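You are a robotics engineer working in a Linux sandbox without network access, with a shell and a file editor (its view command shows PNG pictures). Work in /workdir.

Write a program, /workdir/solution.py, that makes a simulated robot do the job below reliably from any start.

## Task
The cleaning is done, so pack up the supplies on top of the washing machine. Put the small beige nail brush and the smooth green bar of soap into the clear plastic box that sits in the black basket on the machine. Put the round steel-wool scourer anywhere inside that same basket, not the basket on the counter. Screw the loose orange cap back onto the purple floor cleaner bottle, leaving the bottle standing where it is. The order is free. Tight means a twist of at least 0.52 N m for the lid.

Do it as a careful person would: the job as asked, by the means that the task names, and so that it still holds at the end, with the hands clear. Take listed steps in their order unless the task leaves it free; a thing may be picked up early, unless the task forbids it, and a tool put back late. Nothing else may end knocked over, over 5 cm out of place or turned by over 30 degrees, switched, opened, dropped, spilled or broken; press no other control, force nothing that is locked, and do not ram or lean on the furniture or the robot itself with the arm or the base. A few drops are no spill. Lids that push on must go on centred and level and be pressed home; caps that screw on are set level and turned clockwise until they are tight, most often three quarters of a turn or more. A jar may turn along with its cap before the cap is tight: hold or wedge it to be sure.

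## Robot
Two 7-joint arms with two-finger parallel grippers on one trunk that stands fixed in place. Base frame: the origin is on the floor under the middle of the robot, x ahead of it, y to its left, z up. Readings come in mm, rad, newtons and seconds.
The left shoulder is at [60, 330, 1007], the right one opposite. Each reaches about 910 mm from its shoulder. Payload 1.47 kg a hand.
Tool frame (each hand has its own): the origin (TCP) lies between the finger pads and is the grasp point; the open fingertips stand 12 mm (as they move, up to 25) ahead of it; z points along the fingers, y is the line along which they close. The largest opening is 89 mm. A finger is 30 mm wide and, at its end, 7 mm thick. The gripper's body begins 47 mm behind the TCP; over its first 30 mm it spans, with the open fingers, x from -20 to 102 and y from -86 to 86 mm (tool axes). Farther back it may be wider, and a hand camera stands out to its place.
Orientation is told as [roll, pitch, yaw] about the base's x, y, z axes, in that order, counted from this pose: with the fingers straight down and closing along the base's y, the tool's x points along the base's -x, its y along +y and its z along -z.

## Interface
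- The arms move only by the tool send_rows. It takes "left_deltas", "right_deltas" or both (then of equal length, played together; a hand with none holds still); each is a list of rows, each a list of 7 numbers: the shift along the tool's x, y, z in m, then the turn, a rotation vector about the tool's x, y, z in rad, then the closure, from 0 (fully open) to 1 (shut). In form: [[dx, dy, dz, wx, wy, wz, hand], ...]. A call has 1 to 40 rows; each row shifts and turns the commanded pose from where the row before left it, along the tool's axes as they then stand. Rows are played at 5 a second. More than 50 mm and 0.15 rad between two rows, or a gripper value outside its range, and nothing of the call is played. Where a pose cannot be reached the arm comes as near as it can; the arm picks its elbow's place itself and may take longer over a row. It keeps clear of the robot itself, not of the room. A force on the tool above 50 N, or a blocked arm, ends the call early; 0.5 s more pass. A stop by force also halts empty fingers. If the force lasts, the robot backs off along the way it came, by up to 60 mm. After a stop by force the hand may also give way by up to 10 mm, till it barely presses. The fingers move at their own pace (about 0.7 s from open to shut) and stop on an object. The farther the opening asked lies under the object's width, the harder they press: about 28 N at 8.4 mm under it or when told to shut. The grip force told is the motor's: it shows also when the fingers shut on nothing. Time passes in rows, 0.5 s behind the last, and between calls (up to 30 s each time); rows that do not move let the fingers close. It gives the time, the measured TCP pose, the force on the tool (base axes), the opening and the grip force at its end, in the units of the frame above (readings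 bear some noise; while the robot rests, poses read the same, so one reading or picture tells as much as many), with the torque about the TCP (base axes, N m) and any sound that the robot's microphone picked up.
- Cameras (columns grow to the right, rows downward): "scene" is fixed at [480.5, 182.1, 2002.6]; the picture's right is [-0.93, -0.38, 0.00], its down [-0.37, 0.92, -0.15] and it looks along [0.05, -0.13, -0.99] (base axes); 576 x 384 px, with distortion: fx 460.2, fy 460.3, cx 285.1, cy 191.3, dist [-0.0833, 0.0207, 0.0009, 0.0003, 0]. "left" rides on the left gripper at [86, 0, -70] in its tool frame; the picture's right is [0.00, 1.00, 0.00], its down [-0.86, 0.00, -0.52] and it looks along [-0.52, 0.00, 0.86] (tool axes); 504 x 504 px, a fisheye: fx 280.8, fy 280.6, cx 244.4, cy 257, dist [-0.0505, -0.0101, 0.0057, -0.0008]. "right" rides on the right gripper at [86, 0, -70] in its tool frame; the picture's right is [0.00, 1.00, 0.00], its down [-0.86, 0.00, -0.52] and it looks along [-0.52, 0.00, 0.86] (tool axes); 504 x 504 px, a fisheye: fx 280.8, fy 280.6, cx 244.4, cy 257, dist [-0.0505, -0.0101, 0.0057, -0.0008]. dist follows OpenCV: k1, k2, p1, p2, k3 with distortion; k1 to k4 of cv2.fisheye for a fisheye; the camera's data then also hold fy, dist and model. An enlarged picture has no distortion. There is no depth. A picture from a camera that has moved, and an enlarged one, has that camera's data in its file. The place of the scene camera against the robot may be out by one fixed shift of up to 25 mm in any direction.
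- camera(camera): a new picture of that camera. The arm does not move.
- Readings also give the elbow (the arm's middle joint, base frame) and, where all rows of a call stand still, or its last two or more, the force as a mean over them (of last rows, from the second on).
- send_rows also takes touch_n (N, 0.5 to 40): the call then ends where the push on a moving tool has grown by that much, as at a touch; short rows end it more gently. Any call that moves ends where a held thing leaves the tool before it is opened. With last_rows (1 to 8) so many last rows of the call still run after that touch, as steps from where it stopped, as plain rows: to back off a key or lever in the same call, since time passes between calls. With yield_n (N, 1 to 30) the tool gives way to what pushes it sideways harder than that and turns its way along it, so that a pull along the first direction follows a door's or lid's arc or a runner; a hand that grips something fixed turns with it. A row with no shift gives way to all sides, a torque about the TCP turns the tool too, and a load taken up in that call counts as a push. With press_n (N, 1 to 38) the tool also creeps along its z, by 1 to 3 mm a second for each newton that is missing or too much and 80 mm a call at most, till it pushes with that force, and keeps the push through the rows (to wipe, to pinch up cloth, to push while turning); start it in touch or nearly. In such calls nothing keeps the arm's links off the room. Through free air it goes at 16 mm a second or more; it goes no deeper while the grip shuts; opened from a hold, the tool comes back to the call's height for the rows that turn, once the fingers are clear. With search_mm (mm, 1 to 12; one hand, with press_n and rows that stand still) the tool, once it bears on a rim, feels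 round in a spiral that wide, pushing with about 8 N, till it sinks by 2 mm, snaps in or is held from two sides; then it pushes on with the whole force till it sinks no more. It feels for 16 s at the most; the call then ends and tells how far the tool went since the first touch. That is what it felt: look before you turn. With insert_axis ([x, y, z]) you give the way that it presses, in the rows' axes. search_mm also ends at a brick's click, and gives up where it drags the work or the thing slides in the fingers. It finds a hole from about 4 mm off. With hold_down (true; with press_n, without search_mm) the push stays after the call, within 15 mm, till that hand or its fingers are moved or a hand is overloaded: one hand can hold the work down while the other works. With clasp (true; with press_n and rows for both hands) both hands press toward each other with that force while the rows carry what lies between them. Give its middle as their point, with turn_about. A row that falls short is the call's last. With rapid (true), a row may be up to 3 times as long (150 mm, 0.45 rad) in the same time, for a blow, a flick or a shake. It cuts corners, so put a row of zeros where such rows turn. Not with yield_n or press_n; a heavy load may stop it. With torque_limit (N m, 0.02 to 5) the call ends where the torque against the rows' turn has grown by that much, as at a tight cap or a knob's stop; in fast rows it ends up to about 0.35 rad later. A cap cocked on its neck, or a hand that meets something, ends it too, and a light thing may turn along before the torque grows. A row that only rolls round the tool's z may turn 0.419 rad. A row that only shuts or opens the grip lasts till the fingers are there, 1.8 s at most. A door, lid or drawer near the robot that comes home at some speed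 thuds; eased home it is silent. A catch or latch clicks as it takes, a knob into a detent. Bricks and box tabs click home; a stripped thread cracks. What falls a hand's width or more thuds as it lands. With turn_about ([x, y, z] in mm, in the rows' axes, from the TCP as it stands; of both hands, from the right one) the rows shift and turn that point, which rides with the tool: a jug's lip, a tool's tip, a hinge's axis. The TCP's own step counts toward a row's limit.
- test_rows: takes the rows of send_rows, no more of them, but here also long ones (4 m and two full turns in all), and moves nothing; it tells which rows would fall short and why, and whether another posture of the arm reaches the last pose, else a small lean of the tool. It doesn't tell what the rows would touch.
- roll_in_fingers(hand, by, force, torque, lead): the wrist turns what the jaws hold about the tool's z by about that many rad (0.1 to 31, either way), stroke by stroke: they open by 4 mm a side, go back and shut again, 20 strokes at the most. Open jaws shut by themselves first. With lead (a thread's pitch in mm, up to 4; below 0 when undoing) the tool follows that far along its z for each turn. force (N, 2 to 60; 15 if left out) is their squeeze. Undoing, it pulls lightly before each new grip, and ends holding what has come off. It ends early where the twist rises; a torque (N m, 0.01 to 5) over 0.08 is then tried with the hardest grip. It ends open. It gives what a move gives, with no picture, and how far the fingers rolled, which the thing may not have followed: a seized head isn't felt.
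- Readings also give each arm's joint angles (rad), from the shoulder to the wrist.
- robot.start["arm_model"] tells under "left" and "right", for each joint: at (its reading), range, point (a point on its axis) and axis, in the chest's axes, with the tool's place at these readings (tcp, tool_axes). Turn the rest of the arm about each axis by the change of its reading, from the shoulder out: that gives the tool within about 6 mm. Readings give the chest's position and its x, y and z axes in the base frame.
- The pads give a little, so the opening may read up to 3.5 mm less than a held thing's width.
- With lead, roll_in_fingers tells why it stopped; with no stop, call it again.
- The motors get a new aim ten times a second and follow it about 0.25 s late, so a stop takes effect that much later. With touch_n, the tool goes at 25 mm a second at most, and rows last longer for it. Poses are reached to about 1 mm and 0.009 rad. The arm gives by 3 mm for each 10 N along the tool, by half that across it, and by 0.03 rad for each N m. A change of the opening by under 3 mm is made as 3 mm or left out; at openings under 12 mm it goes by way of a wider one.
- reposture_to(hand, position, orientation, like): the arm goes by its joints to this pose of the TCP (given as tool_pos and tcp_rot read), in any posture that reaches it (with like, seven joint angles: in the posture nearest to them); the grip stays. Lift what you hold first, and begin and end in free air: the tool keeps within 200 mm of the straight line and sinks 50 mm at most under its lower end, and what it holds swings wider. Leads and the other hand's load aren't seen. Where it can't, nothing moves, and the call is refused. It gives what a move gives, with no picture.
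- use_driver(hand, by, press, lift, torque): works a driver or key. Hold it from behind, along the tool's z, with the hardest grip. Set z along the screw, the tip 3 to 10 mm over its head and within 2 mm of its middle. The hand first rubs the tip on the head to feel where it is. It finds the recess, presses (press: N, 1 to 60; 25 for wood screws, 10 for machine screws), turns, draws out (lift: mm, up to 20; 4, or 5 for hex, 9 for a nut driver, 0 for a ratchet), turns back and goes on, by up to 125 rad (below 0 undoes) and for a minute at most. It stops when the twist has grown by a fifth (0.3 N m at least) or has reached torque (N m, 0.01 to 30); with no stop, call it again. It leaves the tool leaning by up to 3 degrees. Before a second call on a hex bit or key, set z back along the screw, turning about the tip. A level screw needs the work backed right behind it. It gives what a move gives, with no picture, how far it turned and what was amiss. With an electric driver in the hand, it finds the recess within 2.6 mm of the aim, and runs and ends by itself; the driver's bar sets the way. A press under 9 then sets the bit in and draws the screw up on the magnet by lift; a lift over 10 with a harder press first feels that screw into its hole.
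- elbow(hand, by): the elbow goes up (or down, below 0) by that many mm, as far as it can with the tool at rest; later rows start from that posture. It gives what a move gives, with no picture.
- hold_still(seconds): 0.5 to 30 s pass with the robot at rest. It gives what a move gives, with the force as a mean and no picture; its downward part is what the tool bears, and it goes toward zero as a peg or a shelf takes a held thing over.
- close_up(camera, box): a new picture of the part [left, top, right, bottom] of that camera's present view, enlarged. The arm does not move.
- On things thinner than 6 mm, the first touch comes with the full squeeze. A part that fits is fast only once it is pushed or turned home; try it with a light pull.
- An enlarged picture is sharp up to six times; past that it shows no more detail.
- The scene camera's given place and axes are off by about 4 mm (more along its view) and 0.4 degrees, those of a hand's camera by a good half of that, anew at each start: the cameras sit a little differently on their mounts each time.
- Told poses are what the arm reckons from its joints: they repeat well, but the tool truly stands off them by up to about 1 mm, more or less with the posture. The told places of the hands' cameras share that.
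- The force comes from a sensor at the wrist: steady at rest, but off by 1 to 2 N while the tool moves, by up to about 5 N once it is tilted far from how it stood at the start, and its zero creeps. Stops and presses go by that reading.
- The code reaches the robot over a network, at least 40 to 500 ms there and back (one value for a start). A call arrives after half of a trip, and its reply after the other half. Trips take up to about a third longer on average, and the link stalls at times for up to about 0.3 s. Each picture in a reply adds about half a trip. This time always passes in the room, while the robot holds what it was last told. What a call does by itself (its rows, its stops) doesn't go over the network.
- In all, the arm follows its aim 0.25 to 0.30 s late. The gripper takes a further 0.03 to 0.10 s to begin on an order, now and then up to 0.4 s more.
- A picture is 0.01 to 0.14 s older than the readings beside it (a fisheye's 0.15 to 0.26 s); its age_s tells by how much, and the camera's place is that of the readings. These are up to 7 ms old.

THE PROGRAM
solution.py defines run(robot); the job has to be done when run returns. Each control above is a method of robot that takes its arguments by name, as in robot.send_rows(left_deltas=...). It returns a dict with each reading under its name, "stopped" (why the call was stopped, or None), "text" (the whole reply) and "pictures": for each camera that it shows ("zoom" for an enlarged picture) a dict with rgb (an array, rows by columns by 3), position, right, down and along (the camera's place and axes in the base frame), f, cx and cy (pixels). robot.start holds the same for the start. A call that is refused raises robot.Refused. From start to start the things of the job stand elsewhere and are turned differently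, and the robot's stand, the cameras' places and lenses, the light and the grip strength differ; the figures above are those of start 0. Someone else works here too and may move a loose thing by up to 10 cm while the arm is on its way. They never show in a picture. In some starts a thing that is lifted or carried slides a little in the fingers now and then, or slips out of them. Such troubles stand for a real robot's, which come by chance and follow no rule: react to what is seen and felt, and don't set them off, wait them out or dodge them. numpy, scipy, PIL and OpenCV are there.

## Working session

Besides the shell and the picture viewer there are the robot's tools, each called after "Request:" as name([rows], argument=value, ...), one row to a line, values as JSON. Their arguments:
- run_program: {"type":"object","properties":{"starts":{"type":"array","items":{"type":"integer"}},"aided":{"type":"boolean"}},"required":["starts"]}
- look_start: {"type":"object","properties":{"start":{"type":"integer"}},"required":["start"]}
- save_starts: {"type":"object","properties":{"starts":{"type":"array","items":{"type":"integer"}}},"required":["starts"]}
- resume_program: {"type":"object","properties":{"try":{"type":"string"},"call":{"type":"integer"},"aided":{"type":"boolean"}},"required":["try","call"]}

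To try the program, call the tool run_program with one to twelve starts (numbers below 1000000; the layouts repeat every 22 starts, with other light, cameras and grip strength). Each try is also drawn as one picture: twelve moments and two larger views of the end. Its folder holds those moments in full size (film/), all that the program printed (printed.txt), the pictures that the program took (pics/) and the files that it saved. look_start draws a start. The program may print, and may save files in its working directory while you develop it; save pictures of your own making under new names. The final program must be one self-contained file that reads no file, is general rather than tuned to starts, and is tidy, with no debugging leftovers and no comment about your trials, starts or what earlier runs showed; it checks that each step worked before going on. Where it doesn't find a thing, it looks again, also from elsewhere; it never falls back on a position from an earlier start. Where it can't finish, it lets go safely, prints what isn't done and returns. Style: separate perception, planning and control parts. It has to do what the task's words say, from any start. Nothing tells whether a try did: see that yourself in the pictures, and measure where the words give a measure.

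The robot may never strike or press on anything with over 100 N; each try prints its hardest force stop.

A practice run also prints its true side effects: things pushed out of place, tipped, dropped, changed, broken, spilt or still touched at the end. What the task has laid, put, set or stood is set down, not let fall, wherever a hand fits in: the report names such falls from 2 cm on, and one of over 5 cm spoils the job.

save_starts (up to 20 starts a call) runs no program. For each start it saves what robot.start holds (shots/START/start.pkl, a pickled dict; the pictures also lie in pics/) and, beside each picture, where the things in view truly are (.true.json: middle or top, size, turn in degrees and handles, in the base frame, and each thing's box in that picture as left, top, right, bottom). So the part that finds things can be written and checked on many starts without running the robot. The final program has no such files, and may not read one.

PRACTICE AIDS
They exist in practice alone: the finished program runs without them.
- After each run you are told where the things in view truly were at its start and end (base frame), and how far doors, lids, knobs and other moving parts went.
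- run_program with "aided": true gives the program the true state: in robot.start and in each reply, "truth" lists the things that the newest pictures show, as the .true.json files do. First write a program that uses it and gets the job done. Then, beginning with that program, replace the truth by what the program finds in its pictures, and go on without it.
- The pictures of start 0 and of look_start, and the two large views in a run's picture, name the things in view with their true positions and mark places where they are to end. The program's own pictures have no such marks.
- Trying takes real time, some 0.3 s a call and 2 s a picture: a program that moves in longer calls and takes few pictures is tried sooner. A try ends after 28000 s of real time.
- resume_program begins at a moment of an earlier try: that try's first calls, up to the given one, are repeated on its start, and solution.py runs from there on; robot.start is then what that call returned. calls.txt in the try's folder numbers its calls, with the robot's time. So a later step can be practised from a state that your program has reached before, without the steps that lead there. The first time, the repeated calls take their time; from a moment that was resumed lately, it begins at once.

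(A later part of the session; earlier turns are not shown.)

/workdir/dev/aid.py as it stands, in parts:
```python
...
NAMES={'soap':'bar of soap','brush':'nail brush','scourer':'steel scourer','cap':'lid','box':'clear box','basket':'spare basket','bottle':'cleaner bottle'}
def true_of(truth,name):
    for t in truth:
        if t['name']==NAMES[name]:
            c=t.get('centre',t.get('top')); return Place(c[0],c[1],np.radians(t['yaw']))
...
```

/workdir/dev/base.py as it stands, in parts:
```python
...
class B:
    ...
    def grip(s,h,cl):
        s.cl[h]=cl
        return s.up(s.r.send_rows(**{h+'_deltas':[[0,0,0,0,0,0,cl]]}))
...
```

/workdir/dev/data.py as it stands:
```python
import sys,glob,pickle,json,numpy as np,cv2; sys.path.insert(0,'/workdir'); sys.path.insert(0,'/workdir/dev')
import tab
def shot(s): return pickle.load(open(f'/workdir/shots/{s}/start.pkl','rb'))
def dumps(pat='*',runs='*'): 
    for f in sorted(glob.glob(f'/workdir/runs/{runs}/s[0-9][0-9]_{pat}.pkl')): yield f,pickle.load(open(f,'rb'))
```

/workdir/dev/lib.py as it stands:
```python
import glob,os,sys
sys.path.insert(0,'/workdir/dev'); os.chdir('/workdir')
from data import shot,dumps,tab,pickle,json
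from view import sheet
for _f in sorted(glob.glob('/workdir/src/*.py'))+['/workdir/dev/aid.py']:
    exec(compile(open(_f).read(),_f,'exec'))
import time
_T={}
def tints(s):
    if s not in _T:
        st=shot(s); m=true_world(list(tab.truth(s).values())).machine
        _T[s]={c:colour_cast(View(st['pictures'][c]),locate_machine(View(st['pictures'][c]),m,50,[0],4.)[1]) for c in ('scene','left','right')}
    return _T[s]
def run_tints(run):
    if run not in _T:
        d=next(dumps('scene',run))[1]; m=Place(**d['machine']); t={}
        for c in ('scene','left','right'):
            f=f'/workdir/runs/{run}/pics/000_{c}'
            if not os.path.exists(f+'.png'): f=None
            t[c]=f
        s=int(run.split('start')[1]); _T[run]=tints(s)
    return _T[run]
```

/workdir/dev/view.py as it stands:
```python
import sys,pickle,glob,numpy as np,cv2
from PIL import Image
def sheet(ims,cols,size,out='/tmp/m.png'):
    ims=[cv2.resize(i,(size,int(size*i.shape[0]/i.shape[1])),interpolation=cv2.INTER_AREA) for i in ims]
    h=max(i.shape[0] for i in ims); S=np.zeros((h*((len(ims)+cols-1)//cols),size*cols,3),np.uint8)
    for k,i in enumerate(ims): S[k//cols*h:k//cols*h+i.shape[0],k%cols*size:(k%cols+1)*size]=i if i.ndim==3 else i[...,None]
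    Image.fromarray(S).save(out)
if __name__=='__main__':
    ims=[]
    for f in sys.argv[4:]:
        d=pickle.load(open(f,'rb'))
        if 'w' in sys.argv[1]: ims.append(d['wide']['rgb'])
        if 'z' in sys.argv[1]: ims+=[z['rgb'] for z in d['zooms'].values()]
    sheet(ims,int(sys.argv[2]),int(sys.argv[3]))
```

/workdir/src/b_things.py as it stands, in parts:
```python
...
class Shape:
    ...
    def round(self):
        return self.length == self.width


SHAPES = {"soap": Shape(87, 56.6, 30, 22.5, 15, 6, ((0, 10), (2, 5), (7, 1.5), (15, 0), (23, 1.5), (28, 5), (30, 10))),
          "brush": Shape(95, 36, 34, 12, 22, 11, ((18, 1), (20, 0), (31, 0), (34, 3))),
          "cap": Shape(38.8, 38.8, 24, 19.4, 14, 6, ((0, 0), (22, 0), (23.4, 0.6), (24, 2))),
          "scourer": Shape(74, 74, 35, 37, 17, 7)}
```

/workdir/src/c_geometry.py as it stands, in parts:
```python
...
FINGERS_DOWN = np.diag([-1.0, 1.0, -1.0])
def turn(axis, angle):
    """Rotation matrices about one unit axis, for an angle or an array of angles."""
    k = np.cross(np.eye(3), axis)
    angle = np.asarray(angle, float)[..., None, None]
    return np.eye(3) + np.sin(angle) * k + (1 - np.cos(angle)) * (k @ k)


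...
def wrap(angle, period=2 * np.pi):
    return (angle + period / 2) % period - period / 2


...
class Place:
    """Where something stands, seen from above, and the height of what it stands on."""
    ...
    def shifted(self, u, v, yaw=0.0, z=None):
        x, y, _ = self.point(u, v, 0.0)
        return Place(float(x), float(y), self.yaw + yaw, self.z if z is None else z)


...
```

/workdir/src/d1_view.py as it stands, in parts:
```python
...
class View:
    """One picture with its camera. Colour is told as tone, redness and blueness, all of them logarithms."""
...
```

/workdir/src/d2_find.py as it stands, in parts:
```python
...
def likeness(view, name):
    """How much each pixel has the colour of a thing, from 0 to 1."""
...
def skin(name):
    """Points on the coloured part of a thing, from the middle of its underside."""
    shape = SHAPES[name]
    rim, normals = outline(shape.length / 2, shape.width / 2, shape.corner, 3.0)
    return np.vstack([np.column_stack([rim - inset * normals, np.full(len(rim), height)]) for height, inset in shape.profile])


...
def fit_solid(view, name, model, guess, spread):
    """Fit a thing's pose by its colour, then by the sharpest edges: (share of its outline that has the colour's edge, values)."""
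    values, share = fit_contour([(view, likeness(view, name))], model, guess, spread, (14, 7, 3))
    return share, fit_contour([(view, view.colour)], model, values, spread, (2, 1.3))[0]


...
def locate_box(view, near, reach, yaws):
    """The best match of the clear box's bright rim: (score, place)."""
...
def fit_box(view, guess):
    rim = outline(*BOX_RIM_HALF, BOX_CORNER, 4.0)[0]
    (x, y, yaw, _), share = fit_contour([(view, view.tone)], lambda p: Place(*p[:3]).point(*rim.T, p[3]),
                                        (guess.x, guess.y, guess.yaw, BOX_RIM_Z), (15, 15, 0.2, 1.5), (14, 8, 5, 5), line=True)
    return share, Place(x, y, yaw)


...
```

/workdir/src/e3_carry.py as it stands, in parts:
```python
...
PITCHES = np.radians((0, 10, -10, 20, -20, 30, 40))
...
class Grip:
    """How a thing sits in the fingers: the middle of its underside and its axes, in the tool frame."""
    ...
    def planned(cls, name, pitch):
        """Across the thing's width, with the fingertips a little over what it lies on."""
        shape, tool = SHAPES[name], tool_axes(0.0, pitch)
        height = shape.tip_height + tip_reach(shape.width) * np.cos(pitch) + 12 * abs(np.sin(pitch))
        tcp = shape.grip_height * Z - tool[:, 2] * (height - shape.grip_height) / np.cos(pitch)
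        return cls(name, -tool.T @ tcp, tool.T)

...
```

```bash
cd /workdir && cat runs/011_start45/printed.txt; head -50 runs/011_start45/calls.txt | cut -c1-220
```

```text
cap pitch -10 cost 0.81
grip cap t 14.9 [400.4  56.6 881.8] F [0.2, 0.0, 0.5] w 39.6 28.1 | 
  exp [399.86  60.14 966.54] [([400.0, 60.0, 967.0], 0)]
in t 35.4 [364.1 189.9 961. ] F [-1.0, -0.3, 0.4] w 84.0 0.1 | stopped in row 16 (right hand): the force on the tool changed by as mu
held t 37.7 [363.9 190.  961.2] F [-0.8, 0.2, 0.3] w 58.8 23.9 | 
  bottle [394.0, 190.0, 975.0] 0.0 2
touch t 42.1 [ 393.1  190.3 1113.2] F [-0.8, 0.6, 0.7] w 39.6 27.9 | stopped in row 9 (left hand): the force on the tool changed by as much
search t 59.3 [ 389.   191.1 1113.1] F [4.6, 0.4, 7.2] w 39.6 27.9 | 
  foot [ 386.27  191.35 1081.11] ['the left tool went since the first touch: [-4.0, 1.0, 0.1]']
['fingers rolled: 4.485', 'strokes: 4', 'stopped: the twist at the wrist rose to the torque asked for']
roll t 90.6 [ 392.2  191.5 1102.7] F [0.3, 0.2, 0.0] w 59.6 0.1 | the twist at the wrist rose to the torque asked for
soap left pitch 20 cost 1.97
grip soap t 118.0 [ 438.  -206.7  880.9] F [0.0, -0.3, 0.7] w 54.4 24.8 | 
  exp [ 438.2  -211.47  969.48] [([438.0, -211.0, 972.0], 5)]
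touch t 132.3 [681.1  77.9 887.5] F [0.2, 0.0, -0.9] w 54.4 24.9 | stopped in row 25 (left hand): the force on the tool changed by as muc
  over plan [ 0.48 -0.78 -3.58]
  plan [681.05  71.93 860.78] [([683.0, 73.0, 873.0], 11)]
brush left pitch 20 cost 5.76
grip brush t 150.4 [ 676.8 -203.6  891.3] F [0.7, 0.4, 1.9] w 38.4 27.8 | 
  exp [ 666.83 -195.71  975.28] [([667.0, -197.0, 971.0], 6)]
touch t 167.8 [739.1 116.2 903.9] F [0.1, 0.3, 0.1] w 38.4 27.9 | stopped in row 22 (left hand): the force on the tool changed by as muc
  over plan [0.8  0.91 7.65]
  plan [744.16 114.47 858.  ] [([746.0, 113.0, 875.0], 0)]
scourer left pitch 0 cost 2.33
grip scourer t 190.7 [387.9 -29.7 882.7] F [0.5, 0.0, -0.4] w 48.0 11.0 | 
  exp [388.1  -29.67 971.82] [([389.0, -30.0, 965.0], 0)]
touch t 205.9 [693.7  83.4 921.1] F [0.2, 0.0, 0.6] w 47.2 10.0 | stopped in row 24 (left hand): the force on the tool changed by as muc
  over plan [-0.34 -0.2   2.99]
  plan [697.03  83.96 893.61] [([697.0, 83.0, 908.0], 5)]
1 0.1 s camera
2 0.3 s close_up
3 3.9 s reposture_to
4 7.9 s reposture_to
5 8.1 s camera
6 8.2 s close_up
7 9.4 s send_rows
8 10.6 s send_rows
9 10.7 s camera
10 10.9 s close_up
11 13.7 s send_rows
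12 14.9 s send_rows
13 16.7 s send_rows
14 16.9 s camera
15 17.1 s close_up
16 21.0 s reposture_to
17 22.8 s reposture_to
18 22.9 s camera
19 23.1 s close_up
20 23.3 s close_up
21 23.4 s close_up
22 24.6 s send_rows
23 27.1 s reposture_to
24 29.4 s reposture_to
25 31.0 s reposture_to
26 31.1 s camera
27 35.4 s send_rows
28 36.7 s send_rows
29 37.7 s send_rows
30 37.9 s camera
31 38.0 s close_up
32 38.2 s close_up
33 38.5 s camera
34 39.6 s send_rows
35 42.1 s send_rows
36 59.3 s send_rows
37 59.5 s camera
38 59.6 s close_up
39 61.7 s send_rows
40 62.7 s send_rows
41 62.9 s camera
42 63.0 s close_up
43 90.6 s roll_in_fingers
44 92.0 s send_rows
45 93.3 s send_rows
46 93.4 s camera
47 93.6 s close_up
48 94.7 s send_rows
49 95.8 s send_rows
50 98.0 s send_rows
```

```bash
cd /workdir && python3 dev/view.py w 6 300 runs/011_start45/s*.pkl
```

```text
(no output)
```

View /tmp/m.png

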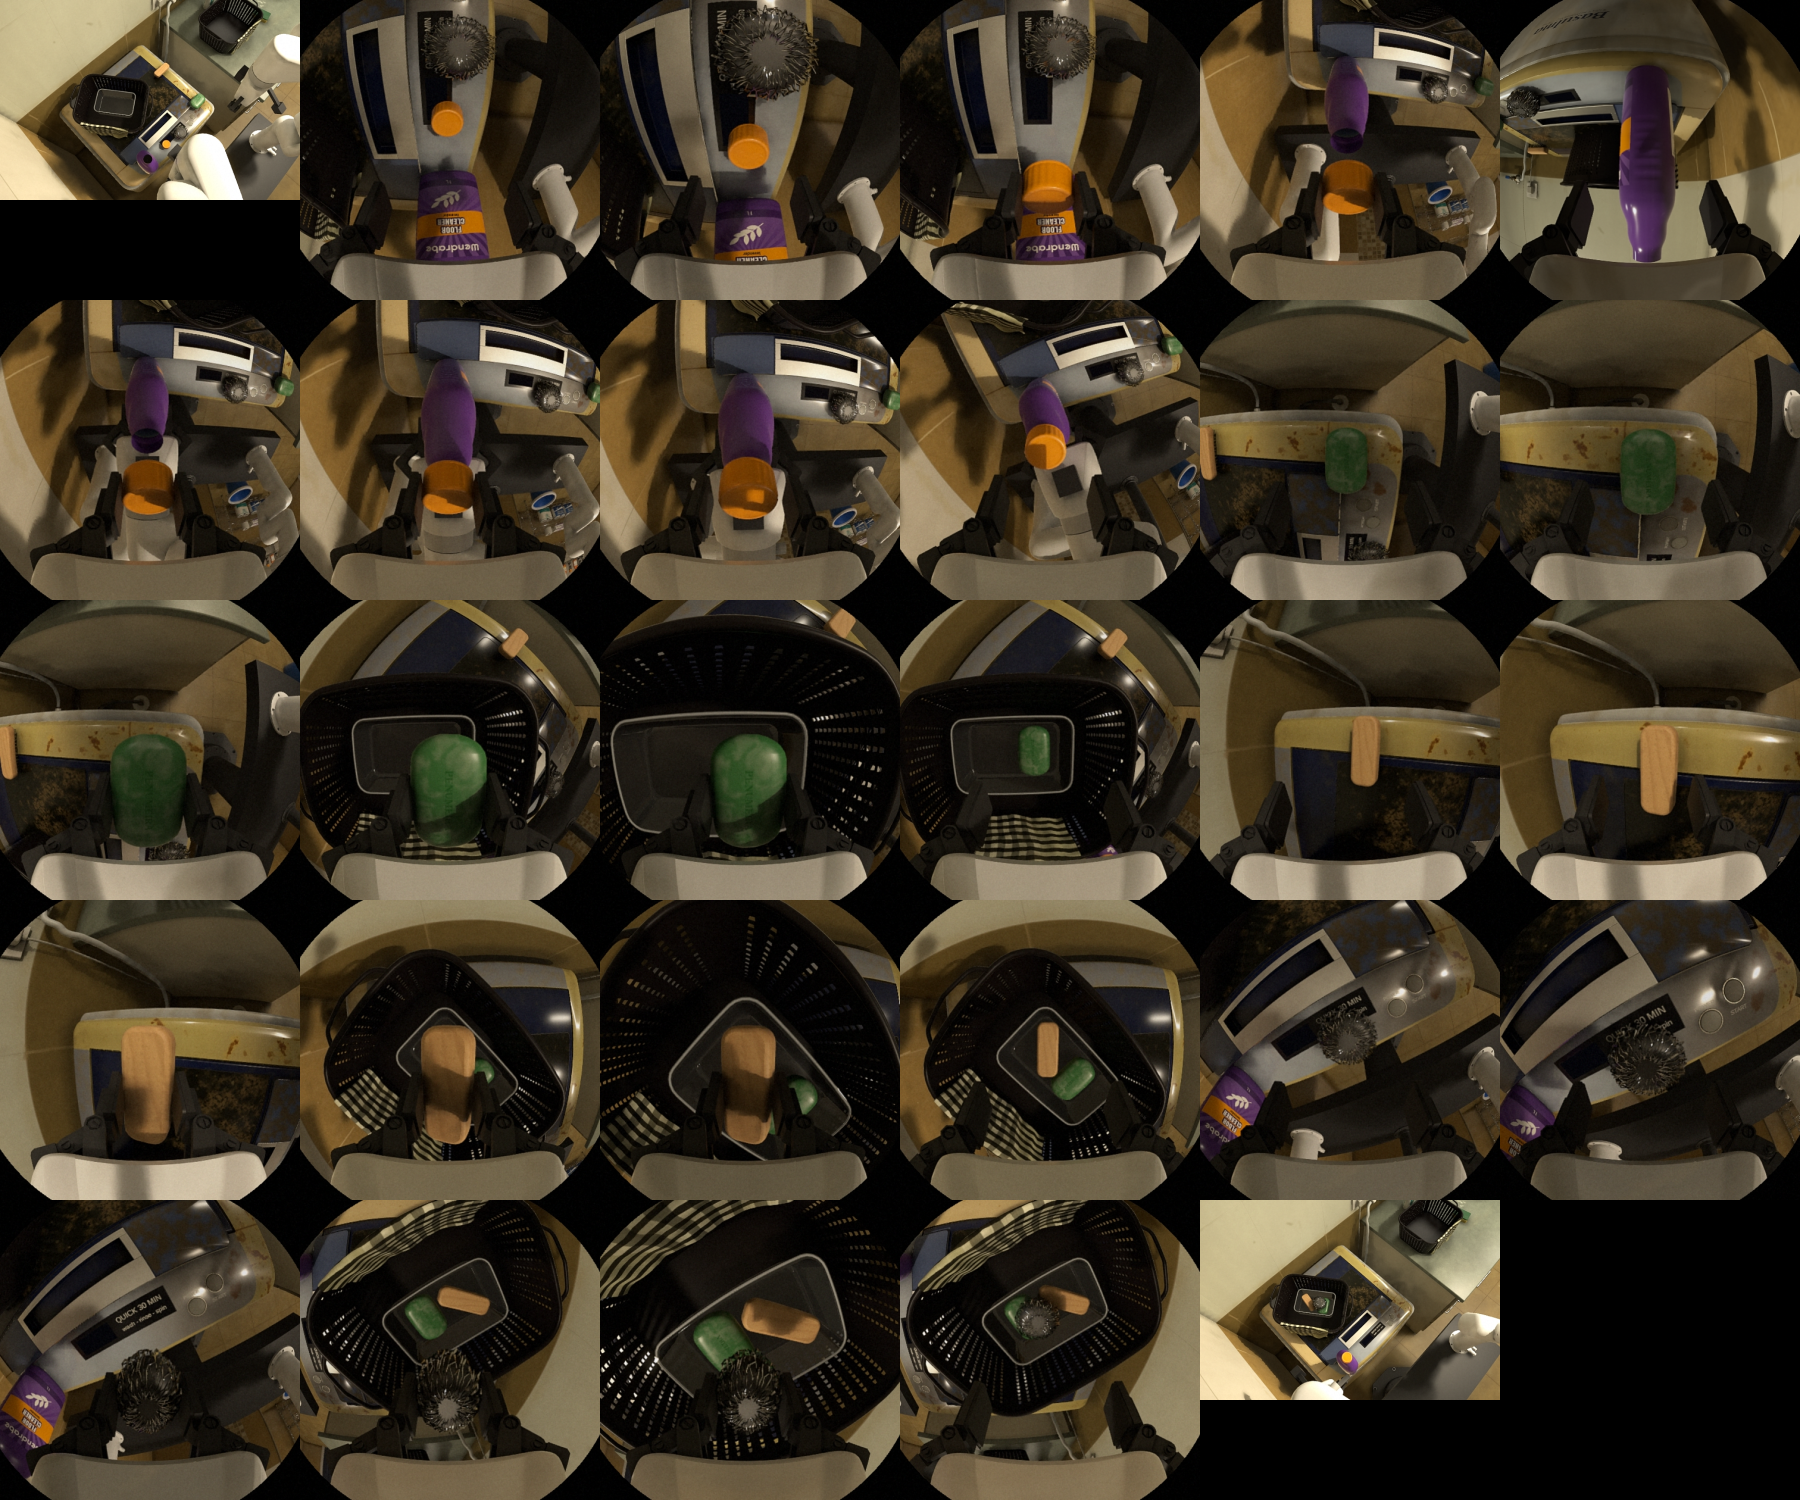

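```bash
cd /workdir && df -h . | tail -1 && du -sh runs && cat > dev/d11.py <<'E'
from lib import *
def err(p,t,per=np.pi): return '%s %.1f'%((p.xy-t.xy).round(1),np.degrees(wrap(p.yaw-t.yaw,per)))
rng=np.random.default_rng(0)
for run in ('010_start0','010_start19','011_start45','011_start52','011_start61'):
    T=run_tints(run)
    for f,d in dumps('*',run):
        tag=f.split('/')[-1][4:-4]
        if d['hand']=='scene': continue
        t=true_of(d['truth'],'box')
        v=View(d['wide'],tint=T[d['hand']])
        if 'box' not in d['zooms']:
            if tag.startswith('entry'):
                sc,b=locate_box(v,Place(**d['machine']),330,np.radians(np.arange(0,180,4))); q,b=fit_box(v,b); print('   no box',tag,'%.2f %.2f'%(sc,q),t and err(b,t))
            continue
        if t is None: print(tag,'no truth'); continue
        t0=time.time(); g=t.shifted(*rng.uniform(-60,60,2),rng.uniform(-.3,.3))
        sc,b=locate_box(v,g,130,np.radians(np.arange(-32,33,4))); q,c=fit_box(v,b); q2,c2=fit_box(View(d['zooms']['box'],tint=T[d['hand']]),b)
        R=Rotation.from_euler('xyz',d['st'][d['hand']+'_tcp_rot']).as_matrix()@FINGERS_DOWN
        print(run[4:],tag.ljust(14),'scan %.2f'%sc,err(b,t),'| wide %.2f'%q,err(c,t),'| zoom %.2f'%q2,err(c2,t),'tool',(R.T@np.r_[c.xy-t.xy,0]).round(1)[:2],'%.1fs'%(time.time()-t0))
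E
python3 dev/d11.py
```

```text
/dev/vda        252G  2.0G   80G   3% /
439M	runs
   no box entry_soap 0.22 0.28 [-116.1 -169.9] -77.5
start0 over_soap      scan 0.37 [ 0.8 -2.6] 0.2 | wide 0.78 [ 1.1 -2.6] -0.5 | zoom 0.78 [ 1.7 -3.1] -0.6 tool [-2.3  1.6] 0.1s
start0 low_soap       scan 0.38 [ 2.1 -2.6] -1.8 | wide 0.77 [ 1.8 -2.1] -0.6 | zoom 0.77 [ 1.8 -2.1] -0.6 tool [-1.7  2.2] 0.1s
start0 after_soap     scan 0.46 [ 0.4 -2.7] -2.5 | wide 0.99 [ 0.4 -2.2] -0.6 | zoom 0.99 [ 0.7 -2.6] -0.6 tool [-2.1  0.8] 0.1s
   no box entry_brush 0.13 0.10 [-152.5 -299. ] -34.5
start0 over_brush     scan 0.19 [0.  2.8] -1.1 | wide 0.41 [-1.   2.2] -0.4 | zoom 0.41 [-1.4  1.2] -0.5 tool [-2.1  0.3] 0.1s
start0 low_brush      scan 0.36 [-1.7  1.5] -0.1 | wide 0.76 [-1.8  0.6] -0.5 | zoom 0.75 [-2.   0.7] -0.5 tool [-0.8  1.6] 0.1s
start0 after_brush    scan 0.43 [-2.   0.9] 1.4 | wide 0.87 [-1.5  1.2] -0.5 | zoom 0.88 [-1.9  1.5] -0.5 tool [-1.3  1.1] 0.1s
   no box entry_scourer 0.16 0.07 [-240.8 -117.7] -80.9
start0 over_scourer   scan 0.42 [-0.6 -2.4] -0.2 | wide 0.88 [-0.9 -2.5] -0.5 | zoom 0.92 [-0.7 -2.6] -0.6 tool [-2.5  1. ] 0.1s
start0 low_scourer    scan 0.29 [-0.8 -2. ] 1.1 | wide 0.79 [-0.3 -2. ] -0.6 | zoom 0.81 [-0.2 -2.1] -0.6 tool [-1.7  1.2] 0.1s
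start0 after_scourer  scan 0.42 [-0.7 -3. ] 1.1 | wide 0.95 [-0.9 -2.4] -0.5 | zoom 0.98 [-0.8 -2.7] -0.6 tool [-2.4  1. ] 0.1s
   no box entry_soap 0.14 0.03 [-329.4 -190.8] 31.7
start19 over_soap      scan 0.35 [3.9 1.7] 1.2 | wide 0.47 [4.1 1.1] 0.2 | zoom 0.48 [3.8 2.9] 0.3 tool [-0.1 -4. ] 0.1s
start19 low_soap       scan 0.28 [0.5 3.6] -0.5 | wide 0.67 [1.8 2.7] 0.4 | zoom 0.63 [1.2 2.9] 0.3 tool [-2.  -2.5] 0.1s
start19 after_soap     scan 0.47 [1.4 1.7] 1.5 | wide 0.77 [3.4 2.3] 0.4 | zoom 0.80 [3.  2.5] 0.4 tool [-1.4 -3.8] 0.1s
   no box entry_brush 0.11 0.06 [ -33.7 -233.5] 24.1
   no box entry_brush 0.22 0.04 [ -92.2 -144.6] 11.5
start19 over_brush     scan 0.39 [-0.8  4.2] -1.1 | wide 0.60 [1.2 4.3] 0.0 | zoom 0.66 [1.  2.6] 0.0 tool [-2.8 -3.4] 0.1s
start19 low_brush      scan 0.30 [-3.9  4. ] -2.1 | wide 0.78 [0.9 3.6] 0.2 | zoom 0.70 [0.2 3.4] 0.1 tool [-2.4 -2.8] 0.1s
start19 after_brush    scan 0.50 [2.4 1.8] 0.3 | wide 0.85 [2.4 2.7] 0.3 | zoom 0.90 [1.9 2.8] 0.3 tool [-0.8 -3.5] 0.1s
   no box entry_scourer 0.22 0.08 [-301.8  -57. ] -80.8
start19 over_scourer   scan 0.31 [2.4 0.5] 0.2 | wide 0.43 [2.1 0.5] -0.0 | zoom 0.42 [2.7 0.5] -0.4 tool [1.4 0.7] 0.1s
start19 low_scourer    scan 0.26 [-3.6  0.6] 1.9 | wide 0.53 [-1.8  0.9] 0.5 | zoom 0.52 [-2.1  0.6] 0.5 tool [-0.6 -1.7] 0.1s
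start19 after_scourer  scan 0.49 [-1.1  3.9] 0.8 | wide 0.61 [-0.5  2.9] 0.1 | zoom 0.67 [-0.2  1.9] 0.2 tool [ 1.3 -2.7] 0.1s
   no box entry_cap 0.21 0.16 [-91.6  79.8] 21.9
   no box entry_soap 0.11 0.17 [-113.4 -122.9] 1.4
start45 over_soap      scan 0.33 [-4.7 -1.9] -1.7 | wide 0.53 [-4.7 -1.8] -0.1 | zoom 0.56 [-4.5 -1.1] -0.0 tool [-1.5  4.8] 0.1s
start45 low_soap       scan 0.29 [-6.  -1.6] 0.6 | wide 0.73 [-3.8 -0.3] 0.1 | zoom 0.73 [-4.  -0.3] 0.1 tool [-2.   3.2] 0.1s
start45 after_soap     scan 0.48 [-2.9 -0.4] 1.9 | wide 0.86 [-3.4 -0.8] 0.3 | zoom 0.89 [-3.8 -0.8] 0.2 tool [-1.4  3.2] 0.1s
   no box entry_brush 0.13 0.13 [ -26.4 -255.9] -29.6
start45 over_brush     scan 0.30 [-4.4 -2.7] -2.1 | wide 0.56 [-3.2 -2.3] -0.1 | zoom 0.61 [-3.3 -2.9] 0.0 tool [-2.7  2.7] 0.1s
start45 low_brush      scan 0.30 [-4.8 -2.6] -0.6 | wide 0.78 [-3.  -2.5] 0.3 | zoom 0.74 [-3.2 -2.6] 0.2 tool [-2.5  2.9] 0.1s
start45 after_brush    scan 0.42 [-2.3 -2.9] -1.3 | wide 0.81 [-2.5 -2.6] 0.2 | zoom 0.84 [-2.9 -2.9] 0.2 tool [-2.   2.9] 0.1s
   no box entry_scourer 0.18 0.06 [-308.8  -94.6] -37.7
start45 over_scourer   scan 0.49 [ 0.4 -0.4] -0.0 | wide 0.87 [ 1.5 -1.6] 0.2 | zoom 0.90 [ 1.6 -2. ] 0.2 tool [-1.8  1.2] 0.1s
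start45 low_scourer    scan 0.31 [-0.4 -3.1] 1.0 | wide 0.79 [ 1.4 -2.3] 0.2 | zoom 0.78 [ 1.3 -2.3] 0.3 tool [-2.4  1.1] 0.1s
start45 after_scourer  scan 0.41 [ 1.2 -0.7] 0.9 | wide 0.91 [ 1.1 -1.7] 0.2 | zoom 0.95 [ 1.6 -1.9] 0.2 tool [-1.8  0.9] 0.1s
   no box entry_cap 0.18 0.06 [-253.1 -215. ] 8.8
   no box entry_soap 0.19 0.20 [-251.5 -277.8] 16.7
start52 over_soap      scan 0.38 [-2.6  1. ] -2.2 | wide 0.72 [-1.8  1.6] -0.1 | zoom 0.70 [-1.4  2.3] -0.0 tool [-2.1 -1. ] 0.1s
start52 low_soap       scan 0.28 [-2.   1.3] -0.7 | wide 0.73 [-2.3  2.5] 0.1 | zoom 0.75 [-2.2  2.5] 0.1 tool [-2.8 -1.8] 0.1s
start52 after_soap     scan 0.52 [-0.7  3.2] -0.1 | wide 0.95 [-1.3  3.1] 0.2 | zoom 0.97 [-1.8  2.8] 0.2 tool [-2.  -2.6] 0.1s
   no box entry_brush 0.14 0.10 [ 106.8 -484.2] 50.4
   no box entry_brush 0.20 0.13 [-191.5 -306.2] 15.9
start52 over_brush     scan 0.35 [-3.4  1.7] -0.7 | wide 0.68 [-2.8  1.8] 0.1 | zoom 0.64 [-3.8  0.3] -0.1 tool [-1.4 -2.9] 0.1s
start52 low_brush      scan 0.33 [-4.8 -0.4] -0.3 | wide 0.75 [-3.5  0.8] -0.0 | zoom 0.76 [-3.6  0.7] 0.0 tool [-2.5 -2.4] 0.1s
start52 after_brush    scan 0.50 [-2.9  1.8] 1.4 | wide 0.87 [-3.4  1.6] 0.2 | zoom 0.89 [-3.5  1. ] 0.2 tool [-1.9 -3. ] 0.1s
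   no box entry_scourer 0.18 0.06 [-245.6 -204.4] 13.5
start52 over_scourer   scan 0.51 [-2.6  3.5] -1.2 | wide 0.83 [-2.4  3.1] -0.0 | zoom 0.85 [-2.8  2.8] 0.1 tool [-2.4 -3.1] 0.1s
start52 low_scourer    scan 0.30 [-3.5  2.9] -0.0 | wide 0.83 [-2.6  2.7] 0.1 | zoom 0.80 [-3.   2.4] 0.1 tool [-2.6 -2.7] 0.1s
start52 after_scourer  scan 0.57 [-1.1  3.6] -1.2 | wide 0.94 [-2.2  3.2] 0.2 | zoom 0.93 [-2.7  2.8] 0.2 tool [-2.2 -3.2] 0.1s
   no box entry_cap 0.19 0.14 [-55.2 -74.9] 52.2
   no box entry_soap 0.16 0.17 [-279.8 -156.9] -61.0
start61 over_soap      scan 0.38 [ 1.9 -5.6] -0.1 | wide 0.60 [ 1.5 -4.4] -0.1 | zoom 0.63 [ 2.1 -2.9] -0.2 tool [-2.6  3.8] 0.1s
start61 low_soap       scan 0.31 [ 2. -3.] -0.6 | wide 0.67 [ 1.6 -2.2] -0.1 | zoom 0.70 [ 1.8 -2.5] -0.1 tool [-0.8  2.6] 0.1s
start61 after_soap     scan 0.47 [ 1.9 -2.3] -1.2 | wide 0.87 [ 1.9 -2.4] 0.0 | zoom 0.90 [ 2.  -2.8] -0.1 tool [-0.9  2.8] 0.1s
   no box entry_brush 0.07 0.05 [ -91.9 -149.7] 33.7
   no box entry_brush 0.24 0.05 [ -98.8 -135.3] 0.3
start61 over_brush     scan 0.42 [ 1.6 -3.3] 1.1 | wide 0.76 [ 2.2 -3.9] -0.0 | zoom 0.78 [ 1.6 -3.5] -0.0 tool [0.7 4.3] 0.1s
start61 low_brush      scan 0.32 [ 0.3 -2.5] 0.0 | wide 0.80 [ 1.3 -2.8] -0.1 | zoom 0.81 [ 1.2 -3. ] -0.1 tool [0.3 3.1] 0.1s
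start61 after_brush    scan 0.56 [ 2.1 -2. ] -0.9 | wide 0.96 [ 1.8 -2.8] -0.1 | zoom 0.98 [ 1.6 -3.1] -0.1 tool [0.7 3.2] 0.1s
   no box entry_scourer 0.20 0.02 [-277.8 -125.3] -63.6
start61 over_scourer   scan 0.41 [ 1.1 -2.7] -0.9 | wide 0.72 [ 2.1 -2.9] -0.0 | zoom 0.70 [ 1.7 -4.2] -0.3 tool [-0.3  3.5] 0.1s
start61 low_scourer    scan 0.35 [ 0.8 -1.3] 1.9 | wide 0.77 [ 1.  -2.6] -0.2 | zoom 0.77 [ 1.1 -2.9] -0.2 tool [-0.7  2.7] 0.1s
start61 after_scourer  scan 0.58 [ 1.  -1.3] 0.7 | wide 0.86 [ 2. -3.] -0.1 | zoom 0.88 [ 1.9 -3.7] -0.2 tool [-0.4  3.5] 0.1s
```

```bash
cd /workdir && cat > dev/d12.py <<'E'
from lib import *
def fit_held(view, grip, position, axes):
    points = skin(grip.name)
    def regripped(p):
        return Grip(grip.name, turn(Y, p[3]) @ grip.foot + p[:3], turn(Y, p[3]) @ grip.axes)
    def model(p):
        held = regripped(p)
        return position + (held.foot + points @ held.axes.T) @ axes.T
    share, values = fit_solid(view, grip.name, model, np.zeros(4), (8, 3, 5, 0.15))
    return share, regripped(values), values
rng=np.random.default_rng(0)
for run in ('010_start0','010_start19','011_start45','011_start52','011_start61'):
    T=run_tints(run)
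    for f,d in dumps('*',run):
        tag=f.split('/')[-1][4:-4]
        name='cap' if tag in('hover_bottle','held_bottle') else tag.split('_')[-1]
        if not tag.startswith(('held','over','low','hover')) or name=='scourer': continue
        h=d['hand']; R=Rotation.from_euler('xyz',d['st'][h+'_tcp_rot']).as_matrix()@FINGERS_DOWN; p=np.array(d['st'][h+'_tool_pos'])
        t=[t for t in d['truth'] if t['name']==NAMES[name]]
        if tag.startswith('held_') and tag!='held_bottle':
            gs=[Grip.planned(name,x) for x in PITCHES]; v=View(d['wide'],tint=T[h]); g=max(gs,key=lambda g:fit_held(v,g,p,R)[0]-abs(fit_held(v,g,p,R)[2][3]))
        out=''
        for v in [View(d['wide'],tint=T[h])]+[View(z,tint=T[h]) for k,z in d['zooms'].items() if k==name]:
            q,g2,val=fit_held(v,g,p,R); out+=' | %.2f %s %.1f'%(q,val[:3].round(1),np.degrees(val[3]))
            if t: out+=' e%s'%((g2.foot+g2.axes[:,2]*SHAPES[name].height/2-R.T@(np.array(t[0]['centre'])-p)).round(1))
        v=View(d['wide'],tint=T[h]); g3=Grip(name,turn(Y,.2)@g.foot+(8,0,-6),turn(Y,.2)@g.axes); q,g4,_=fit_held(v,g3,p,R)
        print(run[4:],tag.ljust(12),out,'| off %.2f'%q,(g4.foot-g2.foot).round(1))
E
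python3 dev/d12.py
```

```text
start0 held_soap     | 0.62 [-2.2  1.1 -2.6] 1.2 e[-2.3  1.1  1.7] | 0.60 [-2.2  1.1 -3. ] 1.1 e[-2.4  1.1  1.3] | off 0.62 [0.3 0.  0.4]
start0 over_soap     | 0.80 [-2.4  1.1 -0.4] 2.2 e[-1.6  1.   2. ] | off 0.80 [ 0.  0. -0.]
start0 low_soap      | 0.78 [-2.1  1.1 -1.2] 2.5 e[-1.5  1.2  1.1] | off 0.77 [ 0.1  0.  -0.1]
start0 held_brush    | 0.75 [ 2.1  0.7 -1. ] -2.3 e[-0.4  0.  -0.7] | 0.71 [ 1.5  0.7 -0.8] -1.9 e[-0.8  0.  -0.6] | off 0.73 [ 0.5 -0.  -0.2]
start0 over_brush    | 0.73 [-1.   1.3 -0.7] 0.3 e[-0.   0.9 -1.8] | off 0.72 [ 0.1 -0.  -0. ]
start0 low_brush     | 0.76 [-0.2  1.5  1.1] -0.0 e[ 0.4  1.4 -1.5] | off 0.75 [ 0.  0. -0.]
start19 held_soap     | 0.69 [-5.9 -1.6  2.9] 2.0 e[-5.8 -2.2  6.9] | 0.63 [-5.2 -1.3  2.5] 0.3 e[-5.6 -1.9  6.5] | off 0.67 [ 0.4 -0.3  0.7]
start19 over_soap     | 0.68 [-2.3 -0.4  1. ] 2.3 e[-2.5 -1.1  4.1] | off 0.68 [ 0.2 -0.  -0.1]
start19 low_soap      | 0.69 [-3.2 -1.3  1.2] 0.9 e[-2.8 -1.8  5.2] | off 0.68 [ 0.1  0.  -0.4]
start19 held_brush    | 0.70 [-2.4 -1.6  2.5] -1.3 e[-2.7 -2.4  1.6] | 0.73 [-2.5 -1.4  2.9] -1.3 e[-2.8 -2.2  2.1] | off 0.69 [ 0.3 -0.2 -0.6]
start19 over_brush    | 0.74 [-1.  -2.4  2.6] -1.0 e[-0.6 -1.8  1.6] | off 0.72 [ 0.1  0.  -0.1]
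start19 low_brush     | 0.78 [-0.8 -2.1  2.1] -1.0 e[-0.8 -1.9  1.1] | off 0.79 [0. 0. 0.]
start19 held_brush    | 0.73 [-0.9 -1.7 -2.8] 3.5 e[-1.6 -2.4  2.5] | 0.67 [-1.  -1.7 -2.5] 3.3 e[-1.8 -2.4  2.8] | off 0.72 [ 0.3 -0.1 -0.4]
start19 over_brush    | 0.64 [-1.9 -1.7 -2.1] 4.8 e[-1.8 -1.2  2.8] | off 0.65 [ 0.1 -0.  -0.1]
start19 low_brush     | 0.68 [-1.7 -1.3 -2.4] 3.1 e[-2.  -1.4  2. ] | off 0.69 [ 0.1 -0.  -0. ]
start45 held_cap      | 0.55 [-2.2  1.7  1.8] -1.7 e[-2.8  1.9  2.4] | 0.65 [-11.3   1.9  11.3] 12.1 e[-7.1  2.  11.3] | off 0.56 [ 5.  -0.6 -3.7]
start45 hover_bottle  | 0.65 [-1.3  2.3  0.9] 0.1 e[-1.6  2.1  1.4] | 0.67 [-1.1  2.5 -0.1] 0.4 e[-1.3  2.3  0.5] | off 0.62 [ 0.4 -0.2  0.3]
start45 held_bottle   | 0.71 [-2.   2.2  2. ] -1.2 e[-2.7  2.1  2.4] | off 0.68 [ 0.4  0.  -0.3]
start45 held_soap     | 0.69 [-2.2  2.2  0.6] -1.7 e[-3.2  2.1  5. ] | 0.62 [-1.8  2.6  0.6] -2.6 e[-3.1  2.4  5. ] | off 0.68 [ 0.2 -0.3  0.1]
start45 over_soap     | 0.64 [-2.   2.7 -0.1] 0.2 e[-2.4  2.8  4. ] | off 0.64 [ 0.1 -0.1  0.1]
start45 low_soap      | 0.63 [-1.2  2.7  0.1] -3.0 e[-2.5  2.6  4. ] | off 0.63 [0.3 0.2 0. ]
start45 held_brush    | 0.69 [-2.   1.8  5.8] 1.9 e[-0.9  0.1  1.7] | 0.61 [-2.1  1.9  6. ] 1.6 e[-1.   0.2  2. ] | off 0.67 [ 0.3 -0.2 -0.3]
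start45 over_brush    | 0.61 [-1.1  2.4  4.3] -0.3 e[-0.8 -0.6  0.3] | off 0.58 [ 0.2 -0.  -0.1]
start45 low_brush     | 0.56 [-1.1  2.2  4.3] -0.5 e[-1.2 -0.1 -0.1] | off 0.55 [ 0.1  0.  -0.1]
start52 held_cap      | 0.56 [-1.5 -1.7 -0.2] -1.7 e[-1.7 -1.3  1. ] | 0.65 [-1.1 -1.1 -0.3] -2.3 e[-1.5 -0.7  1. ] | off 0.54 [ 0.9 -0.5 -0.8]
start52 hover_bottle  | 0.60 [ 0.1 -1.7  0.1] -5.1 e[-1.4 -2.4  1. ] | 0.63 [-1.2 -1.4 -0.6] -1.0 e[-1.3 -2.   0.4] | off 0.59 [-0.6 -0.4  0.4]
start52 held_bottle   | 0.56 [-1.1 -1.7 -0.6] -2.1 e[-1.7 -2.2  0.6] | off 0.57 [ 0.7  0.1 -0.6]
start52 held_soap     | 0.68 [-2.6 -1.6 -0.3] 1.7 e[-3.  -1.4  2.5] | 0.65 [-2.2 -1.4 -0.7] 0.8 e[-2.8 -1.2  2.1] | off 0.67 [ 0.1 -0.2  0.4]
start52 over_soap     | 0.67 [-0.9 -0.5 -2.1] 0.5 e[-2.5 -1.4  1.5] | off 0.68 [ 0.1  0.  -0.1]
start52 low_soap      | 0.65 [-1.3 -1.6 -1.9] 0.3 e[-1.9 -1.6  1.1] | off 0.65 [ 0.1  0.  -0. ]
start52 held_brush    | 0.59 [-2.1  0.8  8. ] -2.2 e[-3.1  3.1  4.3] | 0.52 [-2.3  0.9  8.8] -0.7 e[-2.8  3.2  5.1] | off 0.56 [-0.5 -0.1 -0.9]
start52 over_brush    | 0.58 [0.2 0.7 8.2] 0.1 e[0.7 1.5 4.2] | off 0.55 [ 0.1  0.  -0.1]
start52 low_brush     | 0.58 [0.4 0.3 8. ] -0.4 e[0.5 1.4 4.7] | off 0.54 [ 0.3  0.  -0.1]
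start52 held_brush    | 0.69 [-0.5 -2.4 -1.1] -0.3 e[-1.  -2.7 -1.4] | 0.69 [-0.7 -2.3 -0.7] -0.6 e[-1.3 -2.7 -0.9] | off 0.69 [ 0.5 -0.1 -0.5]
start52 over_brush    | 0.73 [ 1.  -1.6 -1.8] -0.8 e[-1.2 -1.9 -0.9] | off 0.72 [ 0.2 -0.  -0.1]
start52 low_brush     | 0.67 [-0.4 -2.2 -0.2] -0.5 e[-0.3 -2.4 -0.7] | off 0.68 [ 0.1 -0.  -0.1]
start61 held_cap      | 0.46 [ 1.6  1.5 -1.3] 1.2 e[-0.1  0.9  4.1] | 0.41 [0.2 1.7 0.3] 0.9 e[-1.5  1.1  5.7] | off 0.43 [ 4.6 -0.1 -1.5]
start61 hover_bottle  | 0.44 [ 2.7  0.9 -3.7] 3.0 e[2.1 1.1 1. ] | 0.40 [ 1.5  1.  -2.3] 1.7 e[0.4 1.2 2.4] | off 0.42 [ 4.6  0.4 -3.1]
start61 held_bottle   | 0.43 [ 2.7  1.3 -3.6] 3.0 e[2.3 1.2 1.1] | off 0.44 [ 3.4  0.9 -2.1]
start61 held_soap     | 0.71 [-0.2  2.1 -0.4] 1.4 e[-1.3  0.9  2.3] | 0.72 [ 0.4  2.3 -0.8] -0.2 e[-1.2  1.1  1.9] | off 0.69 [ 0.5 -0.2  0.5]
start61 over_soap     | 0.68 [ 0.9  3.5 -3. ] -3.0 e[1.  2.2 0.8] | off 0.65 [ 0.1 -0.  -0. ]
start61 low_soap      | 0.66 [ 1.9  2.5 -1.7] -3.3 e[0.1 2.7 0.7] | off 0.62 [ 0.2  0.  -0.1]
start61 held_brush    | 0.73 [ 2.9  1.2 -1.2] -1.4 e[ 2.5  1.6 -1.9] | 0.73 [ 2.9  1.3 -0.9] -1.5 e[ 2.4  1.8 -1.6] | off 0.71 [ 0.2 -0.2 -0.4]
start61 over_brush    | 0.69 [ 3.3  2.8 -0.2] -1.4 e[ 3.2  2.7 -2.4] | off 0.68 [ 0.2  0.  -0.2]
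start61 low_brush     | 0.74 [3.9 1.6 0.4] -1.2 e[ 2.9  2.8 -2.5] | off 0.74 [ 0. -0. -0.]
start61 held_brush    | 0.61 [4.4 1.8 4.6] -1.7 e[4.  0.9 9.1] | 0.61 [4.9 1.8 2. ] -7.0 e[2.6 0.9 6.4] | off 0.57 [3.8 0.  2.8]
start61 over_brush    | 0.72 [ 9.3  2.6 -4.1] -24.4 e[ 1.6  1.3 -1.4] | off 0.58 [ 6.7 -0.1  7.2]
start61 low_brush     | 0.73 [ 8.8  1.9 -3.2] -24.7 e[ 1.7  1.6 -1.9] | off 0.52 [5.6 0.  6.9]
```

```bash
cd /workdir && ls runs/011_start61/*.pkl | sed 's/.*\///' | tr '\n' ' '; grep -A3 "brush" runs/011_start61/printed.txt | cut -c1-200; cat > dev/d13.py <<'E'
from lib import *
ims=[]
T=run_tints('011_start61')
for f,d in dumps('*','011_start61'):
    tag=f.split('/')[-1][4:-4]
    if tag=='hover_bottle':
        z=d['zooms']['cap']; ims+=[z['rgb'],np.uint8(255*likeness(View(z,tint=T[d['hand']]),'cap')),d['zooms']['neck']['rgb']]
    if tag in('held_brush','over_brush','low_brush') and d['hand']=='left':
        ims.append(d['wide']['rgb']); print(tag,[t for t in d['truth'] if t['name']=='nail brush'],d['st']['left_tcp_rot'])
sheet(ims,3,480)
E
python3 dev/d13.py
```

```text
s00_scene.pkl s01_entry_cap.pkl s02_rise_cap.pkl s03_held_cap.pkl s04_hover_bottle.pkl s05_holder_bottle.pkl s06_held_bottle.pkl s07_seated.pkl s08_centred.pkl s09_capped.pkl s10_entry_soap.pkl s11_rise_soap.pkl s12_held_soap.pkl s13_over_soap.pkl s14_low_soap.pkl s15_after_soap.pkl s16_entry_brush.pkl s17_rise_brush.pkl s18_held_brush.pkl s19_over_brush.pkl s20_low_brush.pkl s21_after_brush.pkl s22_entry_brush.pkl s23_rise_brush.pkl s24_held_brush.pkl s25_over_brush.pkl s26_low_brush.pkl s27_after_brush.pkl s28_entry_scourer.pkl s29_rise_scourer.pkl s30_held_scourer.pkl s31_over_scourer.pkl s32_low_scourer.pkl s33_after_scourer.pkl s34_end.pkl brush right pitch 0 cost 7.25
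grip brush t 164.5 [ 739.7 -210.   886.3] F [-0.2, 0.1, -0.1] w 35.9 27.2 | 
  exp [ 717.41 -213.97  972.76] [([717.0, -214.0, 972.0], 5)]
touch t 175.7 [ 614.8 -117.5  894. ] F [0.3, 0.1, 0.3] w 35.9 27.4 | stopped in row 16 (right hand): the force on the tool changed by as mu
  over plan [-0.2   0.5   8.37]
--
brush left pitch 10 cost 1.50
grip brush t 200.1 [ 612.2 -116.1  886.7] F [-0.2, -0.2, -0.3] w 35.9 27.7 | 
  exp [ 613.85 -117.86  971.36] [([614.0, -119.0, 976.0], 4)]
touch t 216.8 [727.7 138.5 894.5] F [-0.5, 0.2, 0.1] w 35.9 28.3 | stopped in row 25 (left hand): the force on the tool changed by as muc
  over plan [ 0.02  1.35 -0.84]
held_brush [{'name': 'nail brush', 'centre': [614.0, -119.0, 976.0], 'size': [95.0, 36.0, 34.0], 'yaw': 149.0, 'tilt': 4, 'foot_top_z': [955.0, 997.0]}] [-0.002, 0.175, 2.602]
over_brush [{'name': 'nail brush', 'centre': [708.0, 144.0, 1052.0], 'size': [95.0, 36.0, 34.0], 'yaw': -161.0, 'tilt': 5, 'foot_top_z': [1032.0, 1071.0]}] [0.056, 0.259, -2.8]
low_brush [{'name': 'nail brush', 'centre': [730.0, 136.0, 944.0], 'size': [95.0, 36.0, 34.0], 'yaw': -161.0, 'tilt': 4, 'foot_top_z': [924.0, 965.0]}] [0.005, 0.175, -2.808]
```

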